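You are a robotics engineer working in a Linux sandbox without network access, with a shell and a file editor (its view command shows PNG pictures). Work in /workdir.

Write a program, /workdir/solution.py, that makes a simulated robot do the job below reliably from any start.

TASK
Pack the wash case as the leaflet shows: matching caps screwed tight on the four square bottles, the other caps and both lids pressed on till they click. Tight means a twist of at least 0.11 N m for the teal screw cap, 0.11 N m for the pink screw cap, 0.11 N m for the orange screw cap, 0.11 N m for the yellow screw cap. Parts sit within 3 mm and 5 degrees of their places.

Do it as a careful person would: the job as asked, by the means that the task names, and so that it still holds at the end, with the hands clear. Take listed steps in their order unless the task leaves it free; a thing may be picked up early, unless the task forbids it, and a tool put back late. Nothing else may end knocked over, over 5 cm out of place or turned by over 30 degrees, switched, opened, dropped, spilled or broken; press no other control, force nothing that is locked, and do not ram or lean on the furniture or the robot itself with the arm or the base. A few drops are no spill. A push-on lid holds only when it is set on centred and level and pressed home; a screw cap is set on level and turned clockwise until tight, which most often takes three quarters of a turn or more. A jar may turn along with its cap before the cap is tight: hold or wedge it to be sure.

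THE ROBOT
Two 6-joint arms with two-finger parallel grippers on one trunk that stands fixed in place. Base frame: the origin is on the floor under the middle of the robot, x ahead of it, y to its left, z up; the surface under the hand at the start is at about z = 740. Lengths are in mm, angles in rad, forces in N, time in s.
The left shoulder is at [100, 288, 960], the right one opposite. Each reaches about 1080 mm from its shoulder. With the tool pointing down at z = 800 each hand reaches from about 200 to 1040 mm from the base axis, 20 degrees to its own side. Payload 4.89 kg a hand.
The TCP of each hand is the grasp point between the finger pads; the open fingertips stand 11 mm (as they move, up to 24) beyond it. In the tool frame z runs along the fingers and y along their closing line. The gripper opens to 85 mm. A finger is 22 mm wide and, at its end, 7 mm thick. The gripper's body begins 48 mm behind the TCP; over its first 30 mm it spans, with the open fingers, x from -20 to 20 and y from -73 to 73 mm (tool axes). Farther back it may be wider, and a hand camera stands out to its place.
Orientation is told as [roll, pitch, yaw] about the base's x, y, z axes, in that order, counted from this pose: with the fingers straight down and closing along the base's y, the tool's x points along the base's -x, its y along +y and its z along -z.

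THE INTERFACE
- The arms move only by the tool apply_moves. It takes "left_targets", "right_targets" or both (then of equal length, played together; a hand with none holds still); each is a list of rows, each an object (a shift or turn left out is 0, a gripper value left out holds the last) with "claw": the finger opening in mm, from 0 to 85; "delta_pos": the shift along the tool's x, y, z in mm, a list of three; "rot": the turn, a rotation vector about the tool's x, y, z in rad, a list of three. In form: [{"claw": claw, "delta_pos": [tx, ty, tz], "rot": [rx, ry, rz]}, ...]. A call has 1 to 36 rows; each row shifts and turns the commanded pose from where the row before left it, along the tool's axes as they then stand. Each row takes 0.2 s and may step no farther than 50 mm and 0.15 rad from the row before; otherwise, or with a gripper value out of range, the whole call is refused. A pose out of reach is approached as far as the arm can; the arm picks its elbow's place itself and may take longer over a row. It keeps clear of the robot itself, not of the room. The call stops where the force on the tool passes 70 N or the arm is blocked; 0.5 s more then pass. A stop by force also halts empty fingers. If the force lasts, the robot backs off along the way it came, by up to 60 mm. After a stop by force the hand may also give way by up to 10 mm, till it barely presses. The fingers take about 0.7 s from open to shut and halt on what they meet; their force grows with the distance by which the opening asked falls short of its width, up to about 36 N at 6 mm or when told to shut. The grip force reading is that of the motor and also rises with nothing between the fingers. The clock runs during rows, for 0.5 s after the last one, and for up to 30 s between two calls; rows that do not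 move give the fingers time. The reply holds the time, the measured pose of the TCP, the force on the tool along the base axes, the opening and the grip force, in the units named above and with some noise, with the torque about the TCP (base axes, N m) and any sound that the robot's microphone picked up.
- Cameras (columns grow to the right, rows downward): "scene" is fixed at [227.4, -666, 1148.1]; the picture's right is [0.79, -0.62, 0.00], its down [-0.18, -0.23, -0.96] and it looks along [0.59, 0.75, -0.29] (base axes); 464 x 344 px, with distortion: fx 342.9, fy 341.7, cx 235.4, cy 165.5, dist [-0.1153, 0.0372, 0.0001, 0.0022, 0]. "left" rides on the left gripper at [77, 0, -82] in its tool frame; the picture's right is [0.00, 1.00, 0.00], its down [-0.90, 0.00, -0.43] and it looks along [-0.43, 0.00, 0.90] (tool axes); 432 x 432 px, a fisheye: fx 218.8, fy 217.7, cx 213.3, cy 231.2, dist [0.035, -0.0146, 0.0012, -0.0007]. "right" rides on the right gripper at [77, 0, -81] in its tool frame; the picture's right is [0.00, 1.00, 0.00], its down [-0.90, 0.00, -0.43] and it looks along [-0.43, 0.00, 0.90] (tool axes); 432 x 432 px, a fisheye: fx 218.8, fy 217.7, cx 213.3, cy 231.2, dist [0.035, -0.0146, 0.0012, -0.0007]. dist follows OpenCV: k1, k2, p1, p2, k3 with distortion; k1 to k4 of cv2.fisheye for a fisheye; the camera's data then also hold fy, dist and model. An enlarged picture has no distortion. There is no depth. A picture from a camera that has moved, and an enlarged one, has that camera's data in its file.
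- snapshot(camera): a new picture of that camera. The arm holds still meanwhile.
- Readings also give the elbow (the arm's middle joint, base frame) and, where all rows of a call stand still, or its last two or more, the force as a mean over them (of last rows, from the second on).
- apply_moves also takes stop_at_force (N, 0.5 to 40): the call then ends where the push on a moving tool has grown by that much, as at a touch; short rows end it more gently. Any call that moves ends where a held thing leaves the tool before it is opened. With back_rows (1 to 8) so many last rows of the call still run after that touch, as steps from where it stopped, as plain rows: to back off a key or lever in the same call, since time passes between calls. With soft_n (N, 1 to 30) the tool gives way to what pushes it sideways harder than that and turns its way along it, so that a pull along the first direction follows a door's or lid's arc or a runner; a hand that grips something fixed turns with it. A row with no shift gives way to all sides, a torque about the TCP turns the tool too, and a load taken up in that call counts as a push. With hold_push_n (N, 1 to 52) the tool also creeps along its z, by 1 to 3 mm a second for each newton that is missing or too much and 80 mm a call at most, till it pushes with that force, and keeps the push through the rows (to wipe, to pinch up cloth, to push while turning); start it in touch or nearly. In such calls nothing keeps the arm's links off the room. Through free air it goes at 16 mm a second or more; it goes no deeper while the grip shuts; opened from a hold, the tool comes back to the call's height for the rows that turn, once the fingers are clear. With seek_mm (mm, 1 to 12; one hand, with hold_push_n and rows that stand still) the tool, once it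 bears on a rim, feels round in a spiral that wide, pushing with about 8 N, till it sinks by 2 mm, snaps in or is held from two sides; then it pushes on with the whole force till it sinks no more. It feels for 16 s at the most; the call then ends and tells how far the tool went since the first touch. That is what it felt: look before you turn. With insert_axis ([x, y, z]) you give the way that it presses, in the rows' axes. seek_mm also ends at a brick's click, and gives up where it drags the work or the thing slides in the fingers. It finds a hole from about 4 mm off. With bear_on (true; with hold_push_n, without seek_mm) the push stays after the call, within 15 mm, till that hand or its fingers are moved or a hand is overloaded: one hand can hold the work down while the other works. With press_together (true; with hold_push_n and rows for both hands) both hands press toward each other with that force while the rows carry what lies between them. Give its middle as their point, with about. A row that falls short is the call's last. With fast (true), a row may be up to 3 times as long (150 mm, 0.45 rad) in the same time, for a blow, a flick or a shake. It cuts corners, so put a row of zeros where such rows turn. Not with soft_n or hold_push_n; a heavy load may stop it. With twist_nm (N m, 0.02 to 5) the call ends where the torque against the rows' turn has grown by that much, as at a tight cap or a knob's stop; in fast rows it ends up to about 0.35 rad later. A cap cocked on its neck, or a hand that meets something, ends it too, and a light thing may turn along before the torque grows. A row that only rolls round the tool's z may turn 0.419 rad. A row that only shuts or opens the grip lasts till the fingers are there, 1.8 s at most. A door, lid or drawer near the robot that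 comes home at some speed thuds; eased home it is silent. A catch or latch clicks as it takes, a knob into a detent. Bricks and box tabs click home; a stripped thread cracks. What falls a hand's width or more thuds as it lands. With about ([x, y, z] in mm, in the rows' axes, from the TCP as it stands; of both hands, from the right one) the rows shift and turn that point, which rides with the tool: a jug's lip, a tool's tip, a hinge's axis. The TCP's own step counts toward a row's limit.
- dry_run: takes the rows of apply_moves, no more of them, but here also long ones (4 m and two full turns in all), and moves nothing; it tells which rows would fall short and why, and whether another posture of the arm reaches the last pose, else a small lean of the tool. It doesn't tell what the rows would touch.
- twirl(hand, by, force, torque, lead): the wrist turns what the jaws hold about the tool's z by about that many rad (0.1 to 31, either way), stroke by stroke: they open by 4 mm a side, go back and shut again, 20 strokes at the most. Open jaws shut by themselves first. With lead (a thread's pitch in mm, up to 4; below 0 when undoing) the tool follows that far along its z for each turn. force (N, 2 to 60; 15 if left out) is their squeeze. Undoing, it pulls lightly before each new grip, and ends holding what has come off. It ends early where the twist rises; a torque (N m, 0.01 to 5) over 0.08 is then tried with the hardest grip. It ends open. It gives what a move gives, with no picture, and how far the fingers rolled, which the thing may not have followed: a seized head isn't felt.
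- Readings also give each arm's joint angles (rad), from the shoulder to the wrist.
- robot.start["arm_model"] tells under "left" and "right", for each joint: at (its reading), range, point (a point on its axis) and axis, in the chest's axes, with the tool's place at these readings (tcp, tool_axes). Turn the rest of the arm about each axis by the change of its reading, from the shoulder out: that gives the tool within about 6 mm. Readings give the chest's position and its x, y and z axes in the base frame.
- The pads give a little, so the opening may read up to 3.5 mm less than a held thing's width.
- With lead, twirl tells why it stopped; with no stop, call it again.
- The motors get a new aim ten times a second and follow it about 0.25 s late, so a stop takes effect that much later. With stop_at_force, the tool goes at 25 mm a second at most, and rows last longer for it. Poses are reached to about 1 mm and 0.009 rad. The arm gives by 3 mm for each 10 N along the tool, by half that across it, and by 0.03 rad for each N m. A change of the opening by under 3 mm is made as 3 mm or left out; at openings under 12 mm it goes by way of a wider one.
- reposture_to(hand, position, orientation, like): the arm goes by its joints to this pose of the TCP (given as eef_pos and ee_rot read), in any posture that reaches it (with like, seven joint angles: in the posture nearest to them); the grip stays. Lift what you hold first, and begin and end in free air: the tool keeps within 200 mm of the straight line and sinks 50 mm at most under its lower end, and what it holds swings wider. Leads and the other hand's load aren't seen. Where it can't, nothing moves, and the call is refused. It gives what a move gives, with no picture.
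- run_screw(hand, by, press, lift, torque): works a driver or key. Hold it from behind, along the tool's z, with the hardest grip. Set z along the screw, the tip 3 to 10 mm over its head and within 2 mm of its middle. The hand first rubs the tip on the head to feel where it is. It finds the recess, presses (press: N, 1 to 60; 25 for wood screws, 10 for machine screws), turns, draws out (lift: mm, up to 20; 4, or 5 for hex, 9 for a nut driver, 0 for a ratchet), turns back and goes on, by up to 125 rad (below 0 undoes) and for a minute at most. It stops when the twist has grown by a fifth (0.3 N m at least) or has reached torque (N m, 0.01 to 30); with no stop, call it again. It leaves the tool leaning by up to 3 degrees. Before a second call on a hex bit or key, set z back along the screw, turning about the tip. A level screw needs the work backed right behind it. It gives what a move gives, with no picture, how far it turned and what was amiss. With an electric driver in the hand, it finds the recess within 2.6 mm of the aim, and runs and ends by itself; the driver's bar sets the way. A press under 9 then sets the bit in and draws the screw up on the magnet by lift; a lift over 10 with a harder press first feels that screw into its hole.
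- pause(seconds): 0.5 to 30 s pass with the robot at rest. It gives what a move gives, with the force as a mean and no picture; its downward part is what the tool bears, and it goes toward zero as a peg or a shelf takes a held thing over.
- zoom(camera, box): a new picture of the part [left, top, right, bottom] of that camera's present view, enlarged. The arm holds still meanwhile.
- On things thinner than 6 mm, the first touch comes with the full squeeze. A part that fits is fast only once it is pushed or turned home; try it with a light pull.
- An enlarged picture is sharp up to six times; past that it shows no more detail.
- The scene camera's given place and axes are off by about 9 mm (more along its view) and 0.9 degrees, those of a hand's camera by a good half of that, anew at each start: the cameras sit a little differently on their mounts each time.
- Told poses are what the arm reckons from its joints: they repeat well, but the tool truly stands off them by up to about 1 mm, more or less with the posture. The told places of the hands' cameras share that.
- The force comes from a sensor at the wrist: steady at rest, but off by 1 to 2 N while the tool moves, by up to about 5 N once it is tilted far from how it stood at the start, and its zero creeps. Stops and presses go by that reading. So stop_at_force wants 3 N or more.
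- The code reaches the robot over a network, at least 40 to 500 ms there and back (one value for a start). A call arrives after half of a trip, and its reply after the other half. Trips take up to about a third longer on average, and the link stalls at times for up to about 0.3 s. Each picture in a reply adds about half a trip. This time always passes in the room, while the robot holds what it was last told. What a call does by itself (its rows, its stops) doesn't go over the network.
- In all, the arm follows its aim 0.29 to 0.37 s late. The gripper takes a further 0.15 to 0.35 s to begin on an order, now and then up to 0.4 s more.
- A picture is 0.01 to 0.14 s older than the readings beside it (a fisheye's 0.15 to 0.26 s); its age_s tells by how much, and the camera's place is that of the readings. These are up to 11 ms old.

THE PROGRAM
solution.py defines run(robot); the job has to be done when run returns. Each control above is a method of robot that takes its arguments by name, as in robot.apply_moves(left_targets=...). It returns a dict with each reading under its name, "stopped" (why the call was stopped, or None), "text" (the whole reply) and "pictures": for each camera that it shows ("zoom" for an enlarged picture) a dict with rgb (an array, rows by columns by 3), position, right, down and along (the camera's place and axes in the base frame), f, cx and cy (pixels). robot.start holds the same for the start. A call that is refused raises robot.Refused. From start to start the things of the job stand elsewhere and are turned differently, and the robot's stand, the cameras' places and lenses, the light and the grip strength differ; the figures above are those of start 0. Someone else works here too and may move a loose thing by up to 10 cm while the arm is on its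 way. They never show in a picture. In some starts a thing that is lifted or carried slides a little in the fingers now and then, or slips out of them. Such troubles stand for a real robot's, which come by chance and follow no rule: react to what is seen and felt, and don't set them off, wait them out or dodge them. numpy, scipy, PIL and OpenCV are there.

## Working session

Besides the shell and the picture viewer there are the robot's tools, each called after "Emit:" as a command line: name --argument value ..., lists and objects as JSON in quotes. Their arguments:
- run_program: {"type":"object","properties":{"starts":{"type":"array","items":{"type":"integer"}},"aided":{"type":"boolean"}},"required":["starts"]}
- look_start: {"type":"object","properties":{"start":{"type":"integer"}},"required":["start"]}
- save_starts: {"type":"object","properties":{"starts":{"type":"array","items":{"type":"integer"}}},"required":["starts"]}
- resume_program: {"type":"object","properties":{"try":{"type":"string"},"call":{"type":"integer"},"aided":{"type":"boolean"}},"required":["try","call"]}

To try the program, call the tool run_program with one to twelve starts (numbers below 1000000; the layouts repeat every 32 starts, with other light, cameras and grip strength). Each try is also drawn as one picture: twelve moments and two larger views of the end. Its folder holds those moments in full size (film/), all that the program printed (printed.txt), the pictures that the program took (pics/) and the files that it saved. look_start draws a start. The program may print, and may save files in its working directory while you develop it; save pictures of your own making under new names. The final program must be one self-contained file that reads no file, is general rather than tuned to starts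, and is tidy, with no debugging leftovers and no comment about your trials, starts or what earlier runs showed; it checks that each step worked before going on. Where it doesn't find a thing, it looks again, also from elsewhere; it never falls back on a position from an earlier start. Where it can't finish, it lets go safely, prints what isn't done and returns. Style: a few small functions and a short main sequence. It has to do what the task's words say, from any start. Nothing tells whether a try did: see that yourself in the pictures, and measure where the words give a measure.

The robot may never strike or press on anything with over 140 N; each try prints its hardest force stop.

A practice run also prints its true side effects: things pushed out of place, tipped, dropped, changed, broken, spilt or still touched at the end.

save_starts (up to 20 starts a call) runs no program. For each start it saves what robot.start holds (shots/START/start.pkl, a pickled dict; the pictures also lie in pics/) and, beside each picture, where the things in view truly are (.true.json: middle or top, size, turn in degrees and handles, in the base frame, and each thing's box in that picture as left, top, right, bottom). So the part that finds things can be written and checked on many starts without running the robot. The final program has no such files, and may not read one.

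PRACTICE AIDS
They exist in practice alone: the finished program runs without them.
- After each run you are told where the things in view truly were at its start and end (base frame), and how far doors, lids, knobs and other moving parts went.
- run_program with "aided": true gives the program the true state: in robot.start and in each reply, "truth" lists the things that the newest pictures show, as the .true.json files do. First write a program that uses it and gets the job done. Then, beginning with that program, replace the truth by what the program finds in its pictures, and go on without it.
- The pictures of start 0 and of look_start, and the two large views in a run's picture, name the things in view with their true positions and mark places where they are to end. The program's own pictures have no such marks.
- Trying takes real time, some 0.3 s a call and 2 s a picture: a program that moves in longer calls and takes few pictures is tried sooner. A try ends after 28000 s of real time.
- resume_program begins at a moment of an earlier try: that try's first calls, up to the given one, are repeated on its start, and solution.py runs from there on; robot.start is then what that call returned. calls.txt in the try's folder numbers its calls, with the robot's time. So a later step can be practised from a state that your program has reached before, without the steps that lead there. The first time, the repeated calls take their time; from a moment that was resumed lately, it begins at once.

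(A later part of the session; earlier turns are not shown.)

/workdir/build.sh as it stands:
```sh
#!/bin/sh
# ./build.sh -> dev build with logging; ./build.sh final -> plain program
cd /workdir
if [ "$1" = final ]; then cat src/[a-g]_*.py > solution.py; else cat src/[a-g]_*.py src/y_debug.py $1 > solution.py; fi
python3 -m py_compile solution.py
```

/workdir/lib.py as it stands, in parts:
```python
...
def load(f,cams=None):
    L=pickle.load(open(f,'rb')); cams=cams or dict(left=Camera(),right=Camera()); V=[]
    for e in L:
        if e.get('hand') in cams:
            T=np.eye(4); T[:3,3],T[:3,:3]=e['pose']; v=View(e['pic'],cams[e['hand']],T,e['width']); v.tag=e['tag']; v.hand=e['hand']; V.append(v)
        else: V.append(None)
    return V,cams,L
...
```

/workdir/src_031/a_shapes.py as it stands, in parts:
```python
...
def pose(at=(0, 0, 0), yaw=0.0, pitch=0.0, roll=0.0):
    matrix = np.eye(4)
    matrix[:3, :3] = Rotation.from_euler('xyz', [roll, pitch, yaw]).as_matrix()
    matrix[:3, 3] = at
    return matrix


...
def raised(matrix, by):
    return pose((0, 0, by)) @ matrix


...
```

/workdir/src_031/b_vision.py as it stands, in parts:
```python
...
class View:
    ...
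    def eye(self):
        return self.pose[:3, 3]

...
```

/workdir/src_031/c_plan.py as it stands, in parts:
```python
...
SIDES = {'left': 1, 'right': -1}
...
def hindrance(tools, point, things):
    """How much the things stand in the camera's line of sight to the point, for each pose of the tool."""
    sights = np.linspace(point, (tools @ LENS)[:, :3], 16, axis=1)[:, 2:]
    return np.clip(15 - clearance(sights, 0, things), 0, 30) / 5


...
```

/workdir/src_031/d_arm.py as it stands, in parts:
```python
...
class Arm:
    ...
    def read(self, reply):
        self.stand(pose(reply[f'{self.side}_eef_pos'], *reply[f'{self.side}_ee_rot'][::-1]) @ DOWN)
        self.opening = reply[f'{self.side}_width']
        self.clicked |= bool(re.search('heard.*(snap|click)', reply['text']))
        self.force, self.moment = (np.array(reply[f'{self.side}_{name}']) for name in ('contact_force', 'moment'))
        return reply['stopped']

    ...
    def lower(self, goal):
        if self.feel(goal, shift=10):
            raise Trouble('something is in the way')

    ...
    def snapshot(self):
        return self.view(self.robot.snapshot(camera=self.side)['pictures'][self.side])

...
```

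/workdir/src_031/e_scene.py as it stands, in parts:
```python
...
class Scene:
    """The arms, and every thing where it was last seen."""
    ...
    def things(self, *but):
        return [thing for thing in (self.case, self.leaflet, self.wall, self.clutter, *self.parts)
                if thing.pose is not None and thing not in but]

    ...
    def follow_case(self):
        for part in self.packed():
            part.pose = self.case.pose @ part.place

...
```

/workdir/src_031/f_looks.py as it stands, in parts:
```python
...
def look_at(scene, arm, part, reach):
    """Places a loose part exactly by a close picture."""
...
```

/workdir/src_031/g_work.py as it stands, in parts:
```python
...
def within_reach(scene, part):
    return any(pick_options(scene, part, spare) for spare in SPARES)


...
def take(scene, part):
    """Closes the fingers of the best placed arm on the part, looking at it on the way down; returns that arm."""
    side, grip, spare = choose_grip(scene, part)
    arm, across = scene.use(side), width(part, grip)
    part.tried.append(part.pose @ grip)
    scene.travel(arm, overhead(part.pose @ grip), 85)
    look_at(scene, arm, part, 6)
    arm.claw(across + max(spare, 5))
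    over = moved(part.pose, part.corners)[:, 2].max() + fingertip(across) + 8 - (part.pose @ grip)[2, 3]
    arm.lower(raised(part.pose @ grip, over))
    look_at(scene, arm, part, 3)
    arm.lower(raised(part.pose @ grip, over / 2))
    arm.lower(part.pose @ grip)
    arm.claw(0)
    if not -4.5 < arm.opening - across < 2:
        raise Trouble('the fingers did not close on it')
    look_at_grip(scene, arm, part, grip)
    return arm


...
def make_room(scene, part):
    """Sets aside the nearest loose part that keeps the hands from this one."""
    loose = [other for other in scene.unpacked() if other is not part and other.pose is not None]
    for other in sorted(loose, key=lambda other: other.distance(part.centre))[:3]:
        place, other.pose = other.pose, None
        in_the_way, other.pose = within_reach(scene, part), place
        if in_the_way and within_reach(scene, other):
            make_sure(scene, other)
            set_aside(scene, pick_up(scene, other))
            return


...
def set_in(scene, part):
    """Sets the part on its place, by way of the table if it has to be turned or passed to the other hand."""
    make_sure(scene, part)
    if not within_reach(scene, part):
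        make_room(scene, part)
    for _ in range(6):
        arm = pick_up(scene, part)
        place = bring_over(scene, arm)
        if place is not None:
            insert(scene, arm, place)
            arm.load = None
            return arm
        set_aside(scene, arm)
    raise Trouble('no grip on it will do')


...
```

View /workdir/v/a.png

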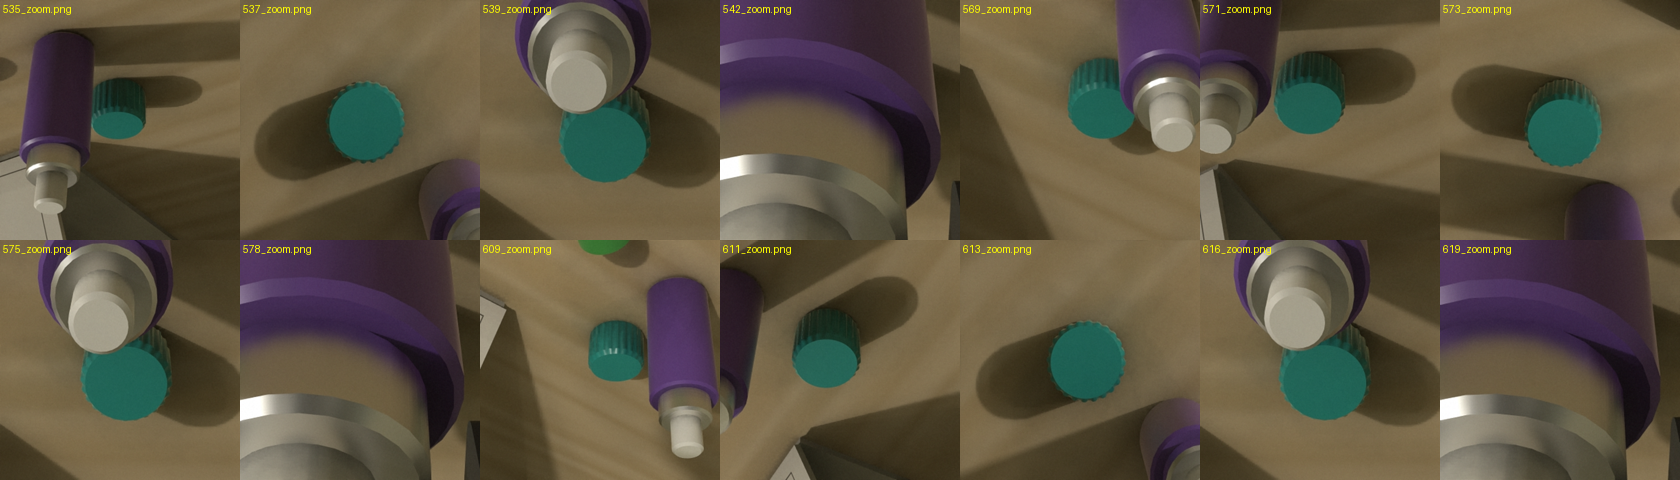

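```bash
cd /workdir; python3 - <<'E'
p='src/g_work.py'; s=open(p).read()
s=s.replace("""    arm.lower(raised(part.pose @ grip, over))
    look_at(scene, arm, part, 3)
""","""    arm.lower(raised(part.pose @ grip, over))
    if hindrance(arm.pose[None], part.centre, scene.things(part))[0] < 1:  # from here a neighbour may hide it
        look_at(scene, arm, part, 3)
""")
s=s.replace("""    if not within_reach(scene, part):
        make_room(scene, part)
""","""    hidden = sum(norm(part.centre - place) < 12 for place in part.doubted) > 1
    if hidden or not within_reach(scene, part):
        make_room(scene, part)
""")
s=s.replace('"""Sets aside the nearest loose part that keeps the hands from this one."""','"""Sets aside the nearest loose part that hides this one or keeps the hands from it."""')
open(p,'w').write(s)
E
diff -r src src_031; ./build.sh
```

```text
diff -r src/g_work.py src_031/g_work.py
115,116c115
<     if hindrance(arm.pose[None], part.centre, scene.things(part))[0] < 1:  # from here a neighbour may hide it
<         look_at(scene, arm, part, 3)
---
>     look_at(scene, arm, part, 3)
157c156
<     """Sets aside the nearest loose part that hides this one or keeps the hands from it."""
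---
>     """Sets aside the nearest loose part that keeps the hands from this one."""
262,263c261
<     hidden = sum(norm(part.centre - place) < 12 for place in part.doubted) > 1
<     if hidden or not within_reach(scene, part):
---
>     if not within_reach(scene, part):
```

Emit:
run_program --starts '[222,227]' --aided false

```text
start 222: the program ran to its end; ended at 1397 s after 599 calls; force stops 0; side effects: none; picture: runs/034_start222/film.png
truly, at the start (base frame, mm): wash case middle [765.0, 40.0, 754.0], turned -90.0 degrees; shampoo bottle middle [566.0, 140.0, 776.0], turned -7.0 degrees; conditioner bottle middle [481.0, 401.0, 776.0], turned -133.0 degrees; shower gel bottle middle [685.0, 203.0, 776.0], turned 5.0 degrees; lotion bottle middle [1004.0, 415.0, 776.0], turned -18.0 degrees; spray bottle middle [931.0, 284.0, 777.0], turned -106.0 degrees; cream pot middle [684.0, 492.0, 762.0], turned -54.0 degrees; travel toothbrush middle [802.0, 361.0, 785.0], turned -69.0 degrees; lip balm middle [627.0, 299.0, 771.0], turned 23.0 degrees; soap case middle [912.0, 7.0, 769.0], turned -156.0 degrees; teal screw cap middle [973.0, 356.0, 749.0], turned 26.0 degrees; pink screw cap middle [607.0, 19.0, 749.0], turned 128.0 degrees; orange screw cap middle [916.0, -123.0, 749.0], turned 89.0 degrees; yellow screw cap middle [754.0, 290.0, 749.0], turned 76.0 degrees; purple spray cap middle [922.0, 78.0, 753.0], turned -136.0 degrees; white pot lid middle [643.0, 121.0, 747.0], turned -4.0 degrees
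truly, at the end (base frame, mm): wash case middle [764.0, 40.0, 754.0], turned -90.0 degrees; shampoo bottle middle [795.0, 126.0, 782.0], turned -1.0 degrees; conditioner bottle middle [794.0, 69.0, 782.0], turned 89.0 degrees; shower gel bottle middle [795.0, 11.0, 782.0], turned -92.0 degrees; lotion bottle middle [794.0, -47.0, 782.0], turned -92.0 degrees; spray bottle middle [733.0, 137.0, 783.0], turned -146.0 degrees; cream pot middle [733.0, 81.0, 768.0], turned -113.0 degrees; travel toothbrush middle [733.0, 29.0, 791.0], turned -84.0 degrees; lip balm middle [732.0, -13.0, 777.0], turned 84.0 degrees; soap case middle [733.0, -58.0, 775.0], turned -90.0 degrees; teal screw cap middle [795.0, 126.0, 815.0], turned 101.0 degrees; pink screw cap middle [794.0, 69.0, 815.0], turned 102.0 degrees; orange screw cap middle [795.0, 11.0, 815.0], turned -73.0 degrees; yellow screw cap middle [794.0, -47.0, 815.0], turned 17.0 degrees; purple spray cap middle [733.0, 137.0, 813.0], turned 120.0 degrees; white pot lid middle [733.0, 81.0, 790.0], turned -48.0 degrees
cream pot: it is not where it was seen
The wash case is packed.

start 227: the program ran to its end; ended at 1293 s after 561 calls; force stops 0; side effects: none; picture: runs/034_start227/film.png
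truly, at the start (base frame, mm): wash case middle [597.0, -9.0, 754.0], turned -149.0 degrees; shampoo bottle middle [627.0, 187.0, 776.0], turned -125.0 degrees; conditioner bottle middle [824.0, 99.0, 776.0], turned 26.0 degrees; shower gel bottle middle [797.0, 34.0, 776.0], turned -29.0 degrees; lotion bottle middle [695.0, 319.0, 776.0], turned 67.0 degrees; spray bottle middle [559.0, 292.0, 777.0], turned -40.0 degrees; cream pot middle [613.0, 417.0, 762.0], turned -28.0 degrees; travel toothbrush middle [894.0, 280.0, 785.0], turned -75.0 degrees; lip balm middle [881.0, 152.0, 771.0], turned 117.0 degrees; soap case middle [793.0, -94.0, 769.0], turned -151.0 degrees; teal screw cap middle [756.0, 233.0, 749.0], turned 114.0 degrees; pink screw cap middle [754.0, 457.0, 749.0], turned -171.0 degrees; orange screw cap middle [719.0, -179.0, 749.0], turned 140.0 degrees; yellow screw cap middle [834.0, 171.0, 749.0], turned -175.0 degrees; purple spray cap middle [890.0, 95.0, 753.0], turned -156.0 degrees; white pot lid middle [888.0, -65.0, 747.0], turned 140.0 degrees
truly, at the end (base frame, mm): wash case middle [597.0, -9.0, 754.0], turned -149.0 degrees; shampoo bottle middle [687.0, 10.0, 782.0], turned -152.0 degrees; conditioner bottle middle [637.0, -20.0, 782.0], turned 28.0 degrees; shower gel bottle middle [587.0, -50.0, 782.0], turned 28.0 degrees; lotion bottle middle [538.0, -79.0, 782.0], turned 118.0 degrees; spray bottle middle [665.0, 68.0, 783.0], turned -109.0 degrees; cream pot middle [617.0, 40.0, 768.0], turned 108.0 degrees; travel toothbrush middle [573.0, 13.0, 791.0], turned -119.0 degrees; lip balm middle [536.0, -9.0, 777.0], turned 133.0 degrees; soap case middle [497.0, -31.0, 775.0], turned -150.0 degrees; teal screw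 cap middle [687.0, 10.0, 815.0], turned 113.0 degrees; pink screw cap middle [637.0, -20.0, 815.0], turned -143.0 degrees; orange screw cap middle [587.0, -50.0, 815.0], turned -145.0 degrees; yellow screw cap middle [538.0, -79.0, 815.0], turned -161.0 degrees; purple spray cap middle [665.0, 68.0, 813.0], turned -138.0 degrees; white pot lid middle [617.0, 40.0, 790.0], turned -24.0 degrees
spray bottle: the part slipped out of the fingers
The wash case is packed.
```

```bash
cd /workdir; cat e11.py; sed -n '150,166p' runs/033_start222/calls.txt | tr '\n' ';'; echo; tail -3 runs/033_start222/calls.txt
```

```text
# dev only: resumes a logged try at a later part and drops the clear lid
RESUME, FIRST, SHARES = '/workdir/runs/024_start132/log.pkl', 16, [1.0, 0.96, 0.92]
_init2 = Scene.__init__
def _restored(self, robot):
    L = pickle.load(open(RESUME, 'rb'))
    robot.start.setdefault('pictures', {})
    for side in SIDES: robot.start['pictures'].update(robot.snapshot(camera=side)['pictures'])
    _init2(self, robot)
    e = next(e for e in L if e['tag'] == self.parts[FIRST].name)
    for t in (self.case, self.leaflet, self.wall, self.clutter, *self.parts): t.pose = e['things'].get(t.name)
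    for s, a in self.arms.items(): (a.camera.mount, a.camera.wood), a.camera.calibrated = L[-1]['cams'][s], True
    for p in self.parts[:FIRST]: p.packed, p.tried = True, [np.eye(4)]
    self.follow_case()
Scene.__init__ = _restored
_bring_over = bring_over
def bring_over(scene, arm):
    part = arm.load
    if SHARES and part is scene.parts[-1]:
        share = SHARES.pop(0)
        cost, target = best_home(scene, arm.side, part, arm.grip)
        if share:
            tools = between(arm.side, arm.pose, overhead(target @ arm.grip, arm.carried()), 10)
            scene.travel(arm, tools[int(share * (len(tools) - 1))])
        say('   DROP', part.name, 'share %.2f' % share, 'at', part.centre, 'case', scene.case.centre)
        arm.load = None
        arm.robot.apply_moves(**{f'{arm.side}_targets': [{'claw': 85.0}]}); arm.play([{}] * 5)
        import PIL.Image; PIL.Image.fromarray(arm.robot.snapshot(camera='scene')['pictures']['scene']['rgb']).save('drop%d.png' % len(SHARES))
        raise Trouble('dropped on purpose')
    return _bring_over(scene, arm)
MOST_TROUBLES = 6
150 289.0 s apply_moves;151 289.1 s snapshot;152 291.6 s apply_moves;153 291.7 s snapshot;154 295.6 s apply_moves;155 299.6 s apply_moves;156 299.7 s snapshot;157 302.1 s apply_moves;158 302.2 s snapshot;159 304.5 s apply_moves;160 304.6 s snapshot;161 307.1 s apply_moves;162 307.2 s snapshot;163 309.4 s apply_moves;164 309.5 s snapshot;165 312.0 s apply_moves;166 312.1 s snapshot;
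565 1145.0 s apply_moves
566 1149.2 s apply_moves
567 1150.6 s apply_moves
```

```bash
cd /workdir; cat > e12.py <<'E'
# dev only: resumes a try with the first parts packed; stops after a few more
RESUME, FIRST, LAST, FORCE_HIDDEN = '/workdir/runs/034_start222/log.pkl', 4, 5, False
_init2 = Scene.__init__
def _restored(self, robot):
    L = pickle.load(open(RESUME, 'rb'))
    robot.start.setdefault('pictures', {})
    for side in SIDES: robot.start['pictures'].update(robot.snapshot(camera=side)['pictures'])
    _init2(self, robot)
    e = next(e for e in L if e['tag'] == self.parts[FIRST].name)
    for t in (self.case, self.leaflet, self.wall, self.clutter, *self.parts): t.pose = e['things'].get(t.name)
    for s, a in self.arms.items(): (a.camera.mount, a.camera.wood), a.camera.calibrated = L[-1]['cams'][s], True
    for p in self.parts[:FIRST]: p.packed, p.tried = True, [np.eye(4)]
    if FORCE_HIDDEN: self.parts[FIRST].doubted = [np.array([974, 287, 749.])] * 2
    self.follow_case()
Scene.__init__ = _restored
_pack2 = pack
def pack(scene, part):
    if scene.parts.index(part) < LAST: _pack2(scene, part)
MOST_TROUBLES = 3
E
./build.sh e12.py
```

```text
(no output)
```

Emit:
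resume_program --try "033_start222" --call 166 --aided false

```text
start 222: the program ran to its end; ended at 521 s after 78 calls; force stops 0; side effects: none; picture: runs/035_start222/film.png
truly, at the start (base frame, mm): wash case middle [765.0, 40.0, 754.0], turned -90.0 degrees; shampoo bottle middle [566.0, 140.0, 776.0], turned -7.0 degrees; conditioner bottle middle [481.0, 401.0, 776.0], turned -133.0 degrees; shower gel bottle middle [685.0, 203.0, 776.0], turned 5.0 degrees; lotion bottle middle [1004.0, 415.0, 776.0], turned -18.0 degrees; spray bottle middle [931.0, 284.0, 777.0], turned -106.0 degrees; cream pot middle [684.0, 492.0, 762.0], turned -54.0 degrees; travel toothbrush middle [802.0, 361.0, 785.0], turned -69.0 degrees; lip balm middle [627.0, 299.0, 771.0], turned 23.0 degrees; soap case middle [912.0, 7.0, 769.0], turned -156.0 degrees; teal screw cap middle [973.0, 356.0, 749.0], turned 26.0 degrees; pink screw cap middle [607.0, 19.0, 749.0], turned 128.0 degrees; orange screw cap middle [916.0, -123.0, 749.0], turned 89.0 degrees; yellow screw cap middle [754.0, 290.0, 749.0], turned 76.0 degrees; purple spray cap middle [922.0, 78.0, 753.0], turned -136.0 degrees; white pot lid middle [643.0, 121.0, 747.0], turned -4.0 degrees
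truly, at the end (base frame, mm): wash case middle [765.0, 41.0, 754.0], turned -90.0 degrees; shampoo bottle middle [795.0, 128.0, 782.0], turned -3.0 degrees; conditioner bottle middle [796.0, 70.0, 782.0], turned 90.0 degrees; shower gel bottle middle [796.0, 12.0, 782.0], turned -90.0 degrees; lotion bottle middle [796.0, -46.0, 782.0], turned -90.0 degrees; spray bottle middle [931.0, 284.0, 777.0], turned -106.0 degrees; cream pot middle [684.0, 492.0, 762.0], turned -54.0 degrees; travel toothbrush middle [802.0, 361.0, 785.0], turned -69.0 degrees; lip balm middle [627.0, 299.0, 771.0], turned 23.0 degrees; soap case middle [912.0, 7.0, 769.0], turned -156.0 degrees; teal screw cap middle [795.0, 128.0, 815.0], turned -37.0 degrees; pink screw cap middle [607.0, 19.0, 749.0], turned 128.0 degrees; orange screw cap middle [916.0, -123.0, 749.0], turned 89.0 degrees; yellow screw cap middle [754.0, 290.0, 749.0], turned 76.0 degrees; purple spray cap middle [922.0, 78.0, 753.0], turned -136.0 degrees; white pot lid middle [643.0, 121.0, 747.0], turned -4.0 degrees
Not done: pink screw cap, orange screw cap, yellow screw cap, toothbrush, cream pot, spray bottle, soap case, lip balm, green tube cap, white pot lid, purple spray cap, clear lid
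```

```bash
cd /workdir; grep -E "FIT look|grip|TROUBLE" runs/035_start222/log.txt | cut -c1-170 | head -12; sed -i 's/4, 5, False/4, 5, True/' e12.py; ./build.sh e12.py
```

```text
 215    FIT look_at teal screw cap #12 q=0.96 d [-1.51 -0.87 -0.01] deg [0. 0. 0.] at [973.1 287.1 749. ]
 215  - choose_grip teal screw cap
 215    grip left 9 [-3.7   0.   29.32] fingers [ 0.26  0.   -0.97] yaw [ 0.   -0.26 -0.  ] axis [ 0. -0.  1.]
 219    FIT look_at teal screw cap #13 q=0.83 d [ 1.06 -0.2  -0.  ] deg [-0. -0. -0.] at [974.1 286.9 749. ]
 227    FIT look_at_grip teal screw cap #14 q=0.00 d [0. 0. 0.] deg [0. 0. 0.] at [974.1 286.8 749. ]
 233    FIT look_in_hand teal screw cap #15 q=0.98 d [-0. -0. -0.] deg [-0. -0.  0.] at [540.  259.1 868.1]
 233    FIT look_in_hand teal screw cap #15 q=0.92 d [ 0.07 -0.19 -0.27] deg [-0.    0.07  0.  ] at [539.8 258.9 868.3]
 242  - choose_grip teal screw cap
 242    grip left 9 [ 0.   0.  27.3] fingers [ 0.  0. -1.] yaw [0. 0. 0.] axis [0. 0. 1.]
 244    FIT look_at teal screw cap #16 q=0.70 d [ 1.08 -1.32  0.  ] deg [-0. -0.  0.] at [541.1 258.7 748.9]
 247    FIT look_at teal screw cap #17 q=0.62 d [-0.11  0.04 -0.01] deg [ 0. -0. -0.] at [541.  258.7 748.9]
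 250    FIT look_at_grip teal screw cap #18 q=0.57 d [ 0.49 -0.28 -0.  ] deg [ 0. -0.  0.] at [541.5 258.4 748.9]
```

Emit:
resume_program --try "033_start222" --call 166 --aided false

```text
start 222: the program ran to its end; ended at 574 s after 97 calls; force stops 0; side effects: none; picture: runs/036_start222/film.png
truly, at the start (base frame, mm): wash case middle [765.0, 40.0, 754.0], turned -90.0 degrees; shampoo bottle middle [566.0, 140.0, 776.0], turned -7.0 degrees; conditioner bottle middle [481.0, 401.0, 776.0], turned -133.0 degrees; shower gel bottle middle [685.0, 203.0, 776.0], turned 5.0 degrees; lotion bottle middle [1004.0, 415.0, 776.0], turned -18.0 degrees; spray bottle middle [931.0, 284.0, 777.0], turned -106.0 degrees; cream pot middle [684.0, 492.0, 762.0], turned -54.0 degrees; travel toothbrush middle [802.0, 361.0, 785.0], turned -69.0 degrees; lip balm middle [627.0, 299.0, 771.0], turned 23.0 degrees; soap case middle [912.0, 7.0, 769.0], turned -156.0 degrees; teal screw cap middle [973.0, 356.0, 749.0], turned 26.0 degrees; pink screw cap middle [607.0, 19.0, 749.0], turned 128.0 degrees; orange screw cap middle [916.0, -123.0, 749.0], turned 89.0 degrees; yellow screw cap middle [754.0, 290.0, 749.0], turned 76.0 degrees; purple spray cap middle [922.0, 78.0, 753.0], turned -136.0 degrees; white pot lid middle [643.0, 121.0, 747.0], turned -4.0 degrees
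truly, at the end (base frame, mm): wash case middle [766.0, 40.0, 754.0], turned -90.0 degrees; shampoo bottle middle [795.0, 128.0, 782.0], turned -2.0 degrees; conditioner bottle middle [796.0, 70.0, 782.0], turned 90.0 degrees; shower gel bottle middle [796.0, 12.0, 782.0], turned -90.0 degrees; lotion bottle middle [797.0, -46.0, 782.0], turned -90.0 degrees; spray bottle middle [509.0, 289.0, 777.0], turned -106.0 degrees; cream pot middle [684.0, 492.0, 762.0], turned -54.0 degrees; travel toothbrush middle [802.0, 361.0, 785.0], turned -69.0 degrees; lip balm middle [627.0, 299.0, 771.0], turned 23.0 degrees; soap case middle [912.0, 7.0, 769.0], turned -156.0 degrees; teal screw cap middle [795.0, 128.0, 815.0], turned 164.0 degrees; pink screw cap middle [607.0, 19.0, 749.0], turned 128.0 degrees; orange screw cap middle [916.0, -123.0, 749.0], turned 89.0 degrees; yellow screw cap middle [754.0, 290.0, 749.0], turned 76.0 degrees; purple spray cap middle [922.0, 78.0, 753.0], turned -136.0 degrees; white pot lid middle [643.0, 121.0, 747.0], turned -4.0 degrees
Not done: pink screw cap, orange screw cap, yellow screw cap, toothbrush, cream pot, spray bottle, soap case, lip balm, green tube cap, white pot lid, purple spray cap, clear lid
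```

```bash
cd /workdir; ./build.sh final; awk 'length>120{print FNR": "length}' solution.py; grep -c DEBUG solution.py; rm -rf src_037; cp -r src src_037; md5sum solution.py
```

```text
0
9c33ba8097449471ac2e572cbf608624  solution.py
```

Emit:
run_program --starts '[228,229,230,231,232,233,234,235,236,237]' --aided false

```text
start 228: the program ran to its end; ended at 1244 s after 523 calls; force stops 0; side effects: none; picture: runs/037_start228/film.png
truly, at the start (base frame, mm): wash case middle [677.0, -67.0, 754.0], turned -16.0 degrees; shampoo bottle middle [599.0, 73.0, 776.0], turned 153.0 degrees; conditioner bottle middle [790.0, 338.0, 776.0], turned -42.0 degrees; shower gel bottle middle [686.0, 68.0, 776.0], turned 83.0 degrees; lotion bottle middle [652.0, 180.0, 776.0], turned 125.0 degrees; spray bottle middle [879.0, 254.0, 777.0], turned 132.0 degrees; cream pot middle [665.0, 350.0, 762.0], turned -57.0 degrees; travel toothbrush middle [857.0, 323.0, 785.0], turned -104.0 degrees; lip balm middle [770.0, 437.0, 771.0], turned 157.0 degrees; soap case middle [819.0, 201.0, 769.0], turned 140.0 degrees; teal screw cap middle [738.0, 251.0, 749.0], turned -166.0 degrees; pink screw cap middle [834.0, -199.0, 749.0], turned 173.0 degrees; orange screw cap middle [903.0, -23.0, 749.0], turned 61.0 degrees; yellow screw cap middle [817.0, 121.0, 749.0], turned -175.0 degrees; purple spray cap middle [888.0, 56.0, 753.0], turned -148.0 degrees; white pot lid middle [732.0, 148.0, 747.0], turned -150.0 degrees
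truly, at the end (base frame, mm): wash case middle [674.0, -65.0, 754.0], turned -24.0 degrees; shampoo bottle middle [606.0, -2.0, 782.0], turned 156.0 degrees; conditioner bottle middle [659.0, -26.0, 782.0], turned -25.0 degrees; shower gel bottle middle [713.0, -50.0, 782.0], turned 63.0 degrees; lotion bottle middle [765.0, -74.0, 782.0], turned 63.0 degrees; spray bottle middle [571.0, -55.0, 783.0], turned 152.0 degrees; cream pot middle [623.0, -78.0, 768.0], turned -51.0 degrees; travel toothbrush middle [670.0, -99.0, 791.0], turned -168.0 degrees; lip balm middle [707.0, -116.0, 777.0], turned 57.0 degrees; soap case middle [748.0, -135.0, 775.0], turned -24.0 degrees; teal screw cap middle [606.0, -2.0, 815.0], turned 156.0 degrees; pink screw cap middle [659.0, -26.0, 815.0], turned -106.0 degrees; orange screw cap middle [713.0, -50.0, 815.0], turned -127.0 degrees; yellow screw cap middle [765.0, -74.0, 815.0], turned 100.0 degrees; purple spray cap middle [571.0, -55.0, 813.0], turned 83.0 degrees; white pot lid middle [623.0, -78.0, 790.0], turned -130.0 degrees
The wash case is packed.

start 229: the program ran to its end; ended at 1405 s after 573 calls; force stops 0; side effects: none; picture: runs/037_start229/film.png
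truly, at the start (base frame, mm): wash case middle [766.0, -11.0, 754.0], turned -91.0 degrees; shampoo bottle middle [597.0, 440.0, 776.0], turned 114.0 degrees; conditioner bottle middle [964.0, 407.0, 776.0], turned -20.0 degrees; shower gel bottle middle [832.0, 167.0, 776.0], turned 147.0 degrees; lotion bottle middle [742.0, 451.0, 776.0], turned 106.0 degrees; spray bottle middle [736.0, 187.0, 777.0], turned -151.0 degrees; cream pot middle [898.0, 490.0, 762.0], turned 171.0 degrees; travel toothbrush middle [870.0, 367.0, 785.0], turned -111.0 degrees; lip balm middle [744.0, 336.0, 771.0], turned 46.0 degrees; soap case middle [706.0, 280.0, 769.0], turned -176.0 degrees; teal screw cap middle [907.0, 80.0, 749.0], turned -26.0 degrees; pink screw cap middle [582.0, 299.0, 749.0], turned 168.0 degrees; orange screw cap middle [847.0, 231.0, 749.0], turned -129.0 degrees; yellow screw cap middle [817.0, 310.0, 749.0], turned -148.0 degrees; purple spray cap middle [601.0, 87.0, 753.0], turned -10.0 degrees; white pot lid middle [917.0, -62.0, 747.0], turned -110.0 degrees
truly, at the end (base frame, mm): wash case middle [716.0, 21.0, 754.0], turned -95.0 degrees; shampoo bottle middle [753.0, 105.0, 782.0], turned 84.0 degrees; conditioner bottle middle [748.0, 47.0, 782.0], turned -7.0 degrees; shower gel bottle middle [744.0, -11.0, 782.0], turned 83.0 degrees; lotion bottle middle [739.0, -69.0, 782.0], turned -97.0 degrees; spray bottle middle [693.0, 120.0, 783.0], turned -155.0 degrees; cream pot middle [688.0, 65.0, 768.0], turned 28.0 degrees; travel toothbrush middle [683.0, 14.0, 791.0], turned -130.0 degrees; lip balm middle [681.0, -28.0, 777.0], turned -64.0 degrees; soap case middle [675.0, -74.0, 775.0], turned -95.0 degrees; teal screw cap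 middle [753.0, 105.0, 815.0], turned 115.0 degrees; pink screw cap middle [748.0, 47.0, 815.0], turned 105.0 degrees; orange screw cap middle [744.0, -11.0, 815.0], turned 168.0 degrees; yellow screw cap middle [739.0, -69.0, 815.0], turned 160.0 degrees; purple spray cap middle [693.0, 120.0, 813.0], turned 31.0 degrees; white pot lid middle [688.0, 65.0, 790.0], turned -70.0 degrees
shampoo bottle: the left camera could not be calibrated
The wash case is packed.

start 230: the program ran to its end; ended at 1148 s after 532 calls; force stops 0; side effects: none; picture: runs/037_start230/film.png
truly, at the start (base frame, mm): wash case middle [622.0, -5.0, 754.0], turned 92.0 degrees; shampoo bottle middle [717.0, 250.0, 776.0], turned 93.0 degrees; conditioner bottle middle [1017.0, 297.0, 776.0], turned 66.0 degrees; shower gel bottle middle [857.0, 269.0, 776.0], turned 45.0 degrees; lotion bottle middle [843.0, -69.0, 776.0], turned -37.0 degrees; spray bottle middle [721.0, 309.0, 777.0], turned 151.0 degrees; cream pot middle [492.0, 184.0, 762.0], turned -79.0 degrees; travel toothbrush middle [800.0, 267.0, 785.0], turned -120.0 degrees; lip balm middle [919.0, 173.0, 771.0], turned 32.0 degrees; soap case middle [765.0, 48.0, 769.0], turned 82.0 degrees; teal screw cap middle [880.0, 76.0, 749.0], turned -3.0 degrees; pink screw cap middle [709.0, 362.0, 749.0], turned 151.0 degrees; orange screw cap middle [747.0, 115.0, 749.0], turned 158.0 degrees; yellow screw cap middle [782.0, -55.0, 749.0], turned -76.0 degrees; purple spray cap middle [878.0, -150.0, 753.0], turned 127.0 degrees; white pot lid middle [805.0, 119.0, 747.0], turned -13.0 degrees
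truly, at the end (base frame, mm): wash case middle [622.0, -5.0, 754.0], turned 92.0 degrees; shampoo bottle middle [595.0, -93.0, 782.0], turned 179.0 degrees; conditioner bottle middle [593.0, -35.0, 782.0], turned 179.0 degrees; shower gel bottle middle [592.0, 23.0, 782.0], turned -91.0 degrees; lotion bottle middle [590.0, 81.0, 782.0], turned -1.0 degrees; spray bottle middle [658.0, -102.0, 783.0], turned 106.0 degrees; cream pot middle [655.0, -47.0, 768.0], turned -17.0 degrees; travel toothbrush middle [653.0, 5.0, 791.0], turned -122.0 degrees; lip balm middle [652.0, 48.0, 777.0], turned 95.0 degrees; soap case middle [652.0, 93.0, 775.0], turned 92.0 degrees; teal screw cap middle [595.0, -93.0, 815.0], turned -48.0 degrees; pink screw cap middle [593.0, -35.0, 815.0], turned 166.0 degrees; orange screw cap middle [592.0, 23.0, 815.0], turned 145.0 degrees; yellow screw cap middle [590.0, 81.0, 815.0], turned -33.0 degrees; purple spray cap middle [658.0, -102.0, 813.0], turned 167.0 degrees; white pot lid middle [655.0, -47.0, 790.0], turned -54.0 degrees
The wash case is packed.

start 231: the program ran to its end; ended at 1214 s after 542 calls; force stops 0; side effects: none; picture: runs/037_start231/film.png
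truly, at the start (base frame, mm): wash case middle [658.0, 2.0, 754.0], turned -81.0 degrees; shampoo bottle middle [758.0, 388.0, 776.0], turned 58.0 degrees; conditioner bottle middle [428.0, 132.0, 776.0], turned 89.0 degrees; shower gel bottle middle [458.0, 245.0, 776.0], turned 69.0 degrees; lotion bottle middle [683.0, 433.0, 776.0], turned -74.0 degrees; spray bottle middle [512.0, 333.0, 777.0], turned 157.0 degrees; cream pot middle [778.0, 83.0, 762.0], turned 86.0 degrees; travel toothbrush middle [803.0, 332.0, 785.0], turned -119.0 degrees; lip balm middle [509.0, 110.0, 771.0], turned -139.0 degrees; soap case middle [993.0, 265.0, 769.0], turned 51.0 degrees; teal screw cap middle [605.0, 217.0, 749.0], turned -21.0 degrees; pink screw cap middle [528.0, -41.0, 749.0], turned -104.0 degrees; orange screw cap middle [828.0, -21.0, 749.0], turned -61.0 degrees; yellow screw cap middle [774.0, 7.0, 749.0], turned -164.0 degrees; purple spray cap middle [699.0, -175.0, 753.0], turned -99.0 degrees; white pot lid middle [803.0, -119.0, 747.0], turned 166.0 degrees
truly, at the end (base frame, mm): wash case middle [656.0, 2.0, 754.0], turned -80.0 degrees; shampoo bottle middle [670.0, 93.0, 782.0], turned 97.0 degrees; conditioner bottle middle [680.0, 36.0, 782.0], turned 7.0 degrees; shower gel bottle middle [690.0, -22.0, 782.0], turned 7.0 degrees; lotion bottle middle [700.0, -79.0, 782.0], turned 97.0 degrees; spray bottle middle [607.0, 93.0, 783.0], turned 122.0 degrees; cream pot middle [618.0, 37.0, 768.0], turned 156.0 degrees; travel toothbrush middle [627.0, -14.0, 791.0], turned -112.0 degrees; lip balm middle [633.0, -55.0, 777.0], turned -113.0 degrees; soap case middle [642.0, -100.0, 775.0], turned 100.0 degrees; teal screw cap middle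 [670.0, 93.0, 815.0], turned -72.0 degrees; pink screw cap middle [680.0, 36.0, 815.0], turned -126.0 degrees; orange screw cap middle [690.0, -22.0, 815.0], turned -9.0 degrees; yellow screw cap middle [700.0, -79.0, 815.0], turned -142.0 degrees; purple spray cap middle [607.0, 93.0, 813.0], turned 46.0 degrees; white pot lid middle [618.0, 37.0, 790.0], turned 101.0 degrees
The wash case is packed.

start 232: the program ran to its end; ended at 1161 s after 541 calls; force stops 0; side effects: none; picture: runs/037_start232/film.png
truly, at the start (base frame, mm): wash case middle [793.0, 88.0, 754.0], turned -96.0 degrees; shampoo bottle middle [795.0, 267.0, 776.0], turned -81.0 degrees; conditioner bottle middle [727.0, 382.0, 776.0], turned 88.0 degrees; shower gel bottle middle [660.0, 443.0, 776.0], turned 7.0 degrees; lotion bottle middle [569.0, 367.0, 776.0], turned -12.0 degrees; spray bottle middle [857.0, 264.0, 777.0], turned -124.0 degrees; cream pot middle [996.0, 311.0, 762.0], turned -163.0 degrees; travel toothbrush middle [987.0, 415.0, 785.0], turned -96.0 degrees; lip balm middle [841.0, 389.0, 771.0], turned -119.0 degrees; soap case middle [506.0, 241.0, 769.0], turned 95.0 degrees; teal screw cap middle [721.0, 328.0, 749.0], turned -16.0 degrees; pink screw cap middle [632.0, 149.0, 749.0], turned -50.0 degrees; orange screw cap middle [619.0, 28.0, 749.0], turned -69.0 degrees; yellow screw cap middle [905.0, 449.0, 749.0], turned -141.0 degrees; purple spray cap middle [935.0, 210.0, 753.0], turned -45.0 degrees; white pot lid middle [921.0, -33.0, 747.0], turned -62.0 degrees
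truly, at the end (base frame, mm): wash case middle [792.0, 88.0, 754.0], turned -97.0 degrees; shampoo bottle middle [833.0, 171.0, 782.0], turned -99.0 degrees; conditioner bottle middle [825.0, 113.0, 782.0], turned -9.0 degrees; shower gel bottle middle [818.0, 55.0, 782.0], turned -99.0 degrees; lotion bottle middle [811.0, -2.0, 782.0], turned -99.0 degrees; spray bottle middle [773.0, 189.0, 783.0], turned -161.0 degrees; cream pot middle [765.0, 133.0, 768.0], turned 175.0 degrees; travel toothbrush middle [759.0, 81.0, 791.0], turned -57.0 degrees; lip balm middle [755.0, 40.0, 777.0], turned -80.0 degrees; soap case middle [748.0, -5.0, 775.0], turned 83.0 degrees; teal screw cap middle [833.0, 171.0, 815.0], turned 37.0 degrees; pink screw cap middle [825.0, 113.0, 815.0], turned -99.0 degrees; orange screw cap middle [818.0, 55.0, 815.0], turned -48.0 degrees; yellow screw cap middle [811.0, -2.0, 815.0], turned -161.0 degrees; purple spray cap middle [773.0, 189.0, 813.0], turned -97.0 degrees; white pot lid middle [765.0, 133.0, 790.0], turned 51.0 degrees
The wash case is packed.

start 233: the program ran to its end; ended at 1162 s after 521 calls; force stops 0; side effects: none; picture: runs/037_start233/film.png
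truly, at the start (base frame, mm): wash case middle [519.0, -27.0, 754.0], turned 127.0 degrees; shampoo bottle middle [914.0, 370.0, 776.0], turned 146.0 degrees; conditioner bottle middle [731.0, 178.0, 776.0], turned 11.0 degrees; shower gel bottle middle [757.0, 447.0, 776.0], turned 91.0 degrees; lotion bottle middle [523.0, 265.0, 776.0], turned 71.0 degrees; spray bottle middle [639.0, 316.0, 777.0], turned -89.0 degrees; cream pot middle [875.0, 291.0, 762.0], turned -46.0 degrees; travel toothbrush middle [720.0, 363.0, 785.0], turned -61.0 degrees; lip balm middle [773.0, 269.0, 771.0], turned 23.0 degrees; soap case middle [646.0, 238.0, 769.0], turned 31.0 degrees; teal screw cap middle [729.0, 308.0, 749.0], turned 73.0 degrees; pink screw cap middle [786.0, 132.0, 749.0], turned -18.0 degrees; orange screw cap middle [813.0, -201.0, 749.0], turned 128.0 degrees; yellow screw cap middle [773.0, -80.0, 749.0], turned -85.0 degrees; purple spray cap middle [795.0, 189.0, 753.0], turned -54.0 degrees; white pot lid middle [712.0, -26.0, 747.0], turned -51.0 degrees
truly, at the end (base frame, mm): wash case middle [519.0, -26.0, 754.0], turned 126.0 degrees; shampoo bottle middle [546.0, -114.0, 782.0], turned 124.0 degrees; conditioner bottle middle [512.0, -67.0, 782.0], turned -56.0 degrees; shower gel bottle middle [477.0, -21.0, 782.0], turned 124.0 degrees; lotion bottle middle [443.0, 26.0, 782.0], turned 34.0 degrees; spray bottle middle [602.0, -87.0, 783.0], turned -98.0 degrees; cream pot middle [570.0, -42.0, 768.0], turned -70.0 degrees; travel toothbrush middle [539.0, 0.0, 791.0], turned -39.0 degrees; lip balm middle [513.0, 35.0, 777.0], turned -62.0 degrees; soap case middle [487.0, 71.0, 775.0], turned -54.0 degrees; teal screw cap middle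 [546.0, -114.0, 815.0], turned 81.0 degrees; pink screw cap middle [512.0, -67.0, 815.0], turned 5.0 degrees; orange screw cap middle [477.0, -21.0, 815.0], turned 74.0 degrees; yellow screw cap middle [443.0, 26.0, 815.0], turned -85.0 degrees; purple spray cap middle [602.0, -87.0, 813.0], turned -125.0 degrees; white pot lid middle [570.0, -42.0, 790.0], turned -43.0 degrees
yellow screw cap: it is not where it was seen
The wash case is packed.

start 234: the program ran to its end; ended at 1098 s after 493 calls; force stops 0; side effects: none; picture: runs/037_start234/film.png
truly, at the start (base frame, mm): wash case middle [667.0, 16.0, 754.0], turned -92.0 degrees; shampoo bottle middle [678.0, 197.0, 776.0], turned -1.0 degrees; conditioner bottle middle [477.0, 397.0, 776.0], turned 4.0 degrees; shower gel bottle middle [557.0, 360.0, 776.0], turned 150.0 degrees; lotion bottle middle [773.0, 441.0, 776.0], turned 171.0 degrees; spray bottle middle [893.0, 320.0, 777.0], turned -54.0 degrees; cream pot middle [560.0, 212.0, 762.0], turned -108.0 degrees; travel toothbrush middle [684.0, 292.0, 785.0], turned -57.0 degrees; lip balm middle [758.0, 274.0, 771.0], turned -22.0 degrees; soap case middle [797.0, 141.0, 769.0], turned 178.0 degrees; teal screw cap middle [517.0, 95.0, 749.0], turned -25.0 degrees; pink screw cap middle [773.0, -73.0, 749.0], turned -173.0 degrees; orange screw cap middle [820.0, -146.0, 749.0], turned 53.0 degrees; yellow screw cap middle [849.0, 204.0, 749.0], turned -104.0 degrees; purple spray cap middle [538.0, -83.0, 753.0], turned 81.0 degrees; white pot lid middle [816.0, 44.0, 747.0], turned 144.0 degrees
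truly, at the end (base frame, mm): wash case middle [668.0, 17.0, 754.0], turned -93.0 degrees; shampoo bottle middle [702.0, 102.0, 782.0], turned -4.0 degrees; conditioner bottle middle [699.0, 44.0, 782.0], turned -95.0 degrees; shower gel bottle middle [697.0, -14.0, 782.0], turned 85.0 degrees; lotion bottle middle [694.0, -72.0, 782.0], turned -5.0 degrees; spray bottle middle [639.0, 116.0, 783.0], turned -102.0 degrees; cream pot middle [638.0, 60.0, 768.0], turned -109.0 degrees; travel toothbrush middle [636.0, 7.0, 791.0], turned -74.0 degrees; lip balm middle [633.0, -34.0, 777.0], turned -144.0 degrees; soap case middle [632.0, -79.0, 775.0], turned -93.0 degrees; teal screw cap middle [702.0, 102.0, 815.0], turned 1.0 degrees; pink screw cap middle [699.0, 44.0, 815.0], turned -132.0 degrees; orange screw cap middle [697.0, -14.0, 815.0], turned 93.0 degrees; yellow screw cap middle [694.0, -72.0, 815.0], turned -167.0 degrees; purple spray cap middle [639.0, 116.0, 813.0], turned 5.0 degrees; white pot lid middle [638.0, 60.0, 790.0], turned 97.0 degrees
The wash case is packed.

start 235: the program ran to its end; ended at 1241 s after 580 calls; force stops 0; side effects: none; picture: runs/037_start235/film.png
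truly, at the start (base frame, mm): wash case middle [602.0, -9.0, 754.0], turned 173.0 degrees; shampoo bottle middle [689.0, 528.0, 776.0], turned -18.0 degrees; conditioner bottle middle [537.0, 340.0, 776.0], turned 118.0 degrees; shower gel bottle middle [666.0, 266.0, 776.0], turned -109.0 degrees; lotion bottle middle [792.0, 117.0, 776.0], turned 163.0 degrees; spray bottle middle [715.0, 423.0, 777.0], turned 147.0 degrees; cream pot middle [684.0, 190.0, 762.0], turned 147.0 degrees; travel toothbrush middle [778.0, 300.0, 785.0], turned -93.0 degrees; lip balm middle [776.0, 214.0, 771.0], turned 43.0 degrees; soap case middle [546.0, 261.0, 769.0], turned -161.0 degrees; teal screw cap middle [888.0, -54.0, 749.0], turned 30.0 degrees; pink screw cap middle [786.0, 456.0, 749.0], turned -138.0 degrees; orange screw cap middle [654.0, 120.0, 749.0], turned -156.0 degrees; yellow screw cap middle [830.0, 202.0, 749.0], turned 142.0 degrees; purple spray cap middle [900.0, 244.0, 753.0], turned 63.0 degrees; white pot lid middle [790.0, 12.0, 747.0], turned 8.0 degrees
truly, at the end (base frame, mm): wash case middle [546.0, 9.0, 754.0], turned 173.0 degrees; shampoo bottle middle [629.0, -31.0, 782.0], turned 81.0 degrees; conditioner bottle middle [571.0, -25.0, 782.0], turned 81.0 degrees; shower gel bottle middle [513.0, -18.0, 782.0], turned -99.0 degrees; lotion bottle middle [456.0, -11.0, 782.0], turned 171.0 degrees; spray bottle middle [647.0, 28.0, 783.0], turned -10.0 degrees; cream pot middle [591.0, 35.0, 768.0], turned 110.0 degrees; travel toothbrush middle [540.0, 41.0, 791.0], turned -175.0 degrees; lip balm middle [498.0, 46.0, 777.0], turned 7.0 degrees; soap case middle [453.0, 51.0, 775.0], turned -7.0 degrees; teal screw cap middle [629.0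, -31.0, 815.0], turned -100.0 degrees; pink screw cap middle [571.0, -25.0, 815.0], turned -162.0 degrees; orange screw cap middle [513.0, -18.0, 815.0], turned -165.0 degrees; yellow screw cap middle [456.0, -11.0, 815.0], turned 95.0 degrees; purple spray cap middle [647.0, 28.0, 813.0], turned 41.0 degrees; white pot lid middle [591.0, 35.0, 790.0], turned 45.0 degrees
shampoo bottle: the left camera could not be calibrated
The wash case is packed.

start 236: the program ran to its end; ended at 1266 s after 546 calls; force stops 0; side effects: none; picture: runs/037_start236/film.png
truly, at the start (base frame, mm): wash case middle [615.0, -44.0, 754.0], turned 71.0 degrees; shampoo bottle middle [829.0, 412.0, 776.0], turned -85.0 degrees; conditioner bottle middle [737.0, 455.0, 776.0], turned 141.0 degrees; shower gel bottle middle [695.0, 325.0, 776.0], turned -68.0 degrees; lotion bottle middle [855.0, 192.0, 776.0], turned -171.0 degrees; spray bottle middle [993.0, 297.0, 777.0], turned 113.0 degrees; cream pot middle [943.0, 220.0, 762.0], turned 62.0 degrees; travel toothbrush middle [881.0, 278.0, 785.0], turned -81.0 degrees; lip balm middle [851.0, -38.0, 771.0], turned -175.0 degrees; soap case middle [669.0, 265.0, 769.0], turned 179.0 degrees; teal screw cap middle [912.0, -118.0, 749.0], turned -71.0 degrees; pink screw cap middle [968.0, 384.0, 749.0], turned -136.0 degrees; orange screw cap middle [748.0, 162.0, 749.0], turned 169.0 degrees; yellow screw cap middle [832.0, 34.0, 749.0], turned 124.0 degrees; purple spray cap middle [861.0, 93.0, 753.0], turned 150.0 degrees; white pot lid middle [775.0, 20.0, 747.0], turned -86.0 degrees
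truly, at the end (base frame, mm): wash case middle [614.0, -43.0, 754.0], turned 71.0 degrees; shampoo bottle middle [557.0, -116.0, 782.0], turned -22.0 degrees; conditioner bottle middle [576.0, -61.0, 782.0], turned -112.0 degrees; shower gel bottle middle [595.0, -6.0, 782.0], turned 158.0 degrees; lotion bottle middle [615.0, 49.0, 782.0], turned 68.0 degrees; spray bottle middle [612.0, -147.0, 783.0], turned -130.0 degrees; cream pot middle [630.0, -93.0, 768.0], turned -138.0 degrees; travel toothbrush middle [649.0, -44.0, 791.0], turned -100.0 degrees; lip balm middle [661.0, -4.0, 777.0], turned -150.0 degrees; soap case middle [677.0, 37.0, 775.0], turned 71.0 degrees; teal screw cap middle [557.0, -116.0, 815.0], turned 117.0 degrees; pink screw cap middle [576.0, -61.0, 815.0], turned 128.0 degrees; orange screw cap middle [595.0, -6.0, 815.0], turned 103.0 degrees; yellow screw cap middle [615.0, 49.0, 815.0], turned 73.0 degrees; purple spray cap middle [612.0, -147.0, 813.0], turned -154.0 degrees; white pot lid middle [630.0, -93.0, 790.0], turned 27.0 degrees
The wash case is packed.

start 237: the program ran to its end; ended at 1321 s after 563 calls; force stops 0; side effects: none; picture: runs/037_start237/film.png
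truly, at the start (base frame, mm): wash case middle [718.0, 104.0, 754.0], turned -91.0 degrees; shampoo bottle middle [776.0, 498.0, 776.0], turned 21.0 degrees; conditioner bottle middle [613.0, 385.0, 776.0], turned -88.0 degrees; shower gel bottle middle [896.0, 461.0, 776.0], turned 151.0 degrees; lotion bottle middle [848.0, 326.0, 776.0], turned -7.0 degrees; spray bottle middle [841.0, 143.0, 777.0], turned -171.0 degrees; cream pot middle [549.0, 308.0, 762.0], turned 94.0 degrees; travel toothbrush middle [837.0, 412.0, 785.0], turned -77.0 degrees; lip balm middle [899.0, 145.0, 771.0], turned -150.0 degrees; soap case middle [693.0, 486.0, 769.0], turned 132.0 degrees; teal screw cap middle [540.0, 87.0, 749.0], turned -112.0 degrees; pink screw cap middle [761.0, 307.0, 749.0], turned -56.0 degrees; orange screw cap middle [620.0, -80.0, 749.0], turned 131.0 degrees; yellow screw cap middle [714.0, 316.0, 749.0], turned -93.0 degrees; purple spray cap middle [886.0, 90.0, 753.0], turned 121.0 degrees; white pot lid middle [899.0, -33.0, 747.0], turned 16.0 degrees
truly, at the end (base frame, mm): wash case middle [715.0, 105.0, 754.0], turned -90.0 degrees; shampoo bottle middle [745.0, 191.0, 782.0], turned -1.0 degrees; conditioner bottle middle [745.0, 133.0, 782.0], turned 179.0 degrees; shower gel bottle middle [745.0, 75.0, 782.0], turned -2.0 degrees; lotion bottle middle [745.0, 17.0, 782.0], turned 178.0 degrees; spray bottle middle [683.0, 203.0, 783.0], turned 158.0 degrees; cream pot middle [684.0, 146.0, 768.0], turned 55.0 degrees; travel toothbrush middle [684.0, 95.0, 791.0], turned -107.0 degrees; lip balm middle [683.0, 52.0, 777.0], turned -75.0 degrees; soap case middle [683.0, 7.0, 775.0], turned 90.0 degrees; teal screw cap middle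 [745.0, 191.0, 815.0], turned -156.0 degrees; pink screw cap middle [745.0, 133.0, 815.0], turned -113.0 degrees; orange screw cap middle [745.0, 75.0, 815.0], turned 128.0 degrees; yellow screw cap middle [745.0, 17.0, 815.0], turned -151.0 degrees; purple spray cap middle [683.0, 203.0, 813.0], turned -164.0 degrees; white pot lid middle [684.0, 146.0, 790.0], turned 165.0 degrees
cream pot: it is not where it was seen
The wash case is packed.
```

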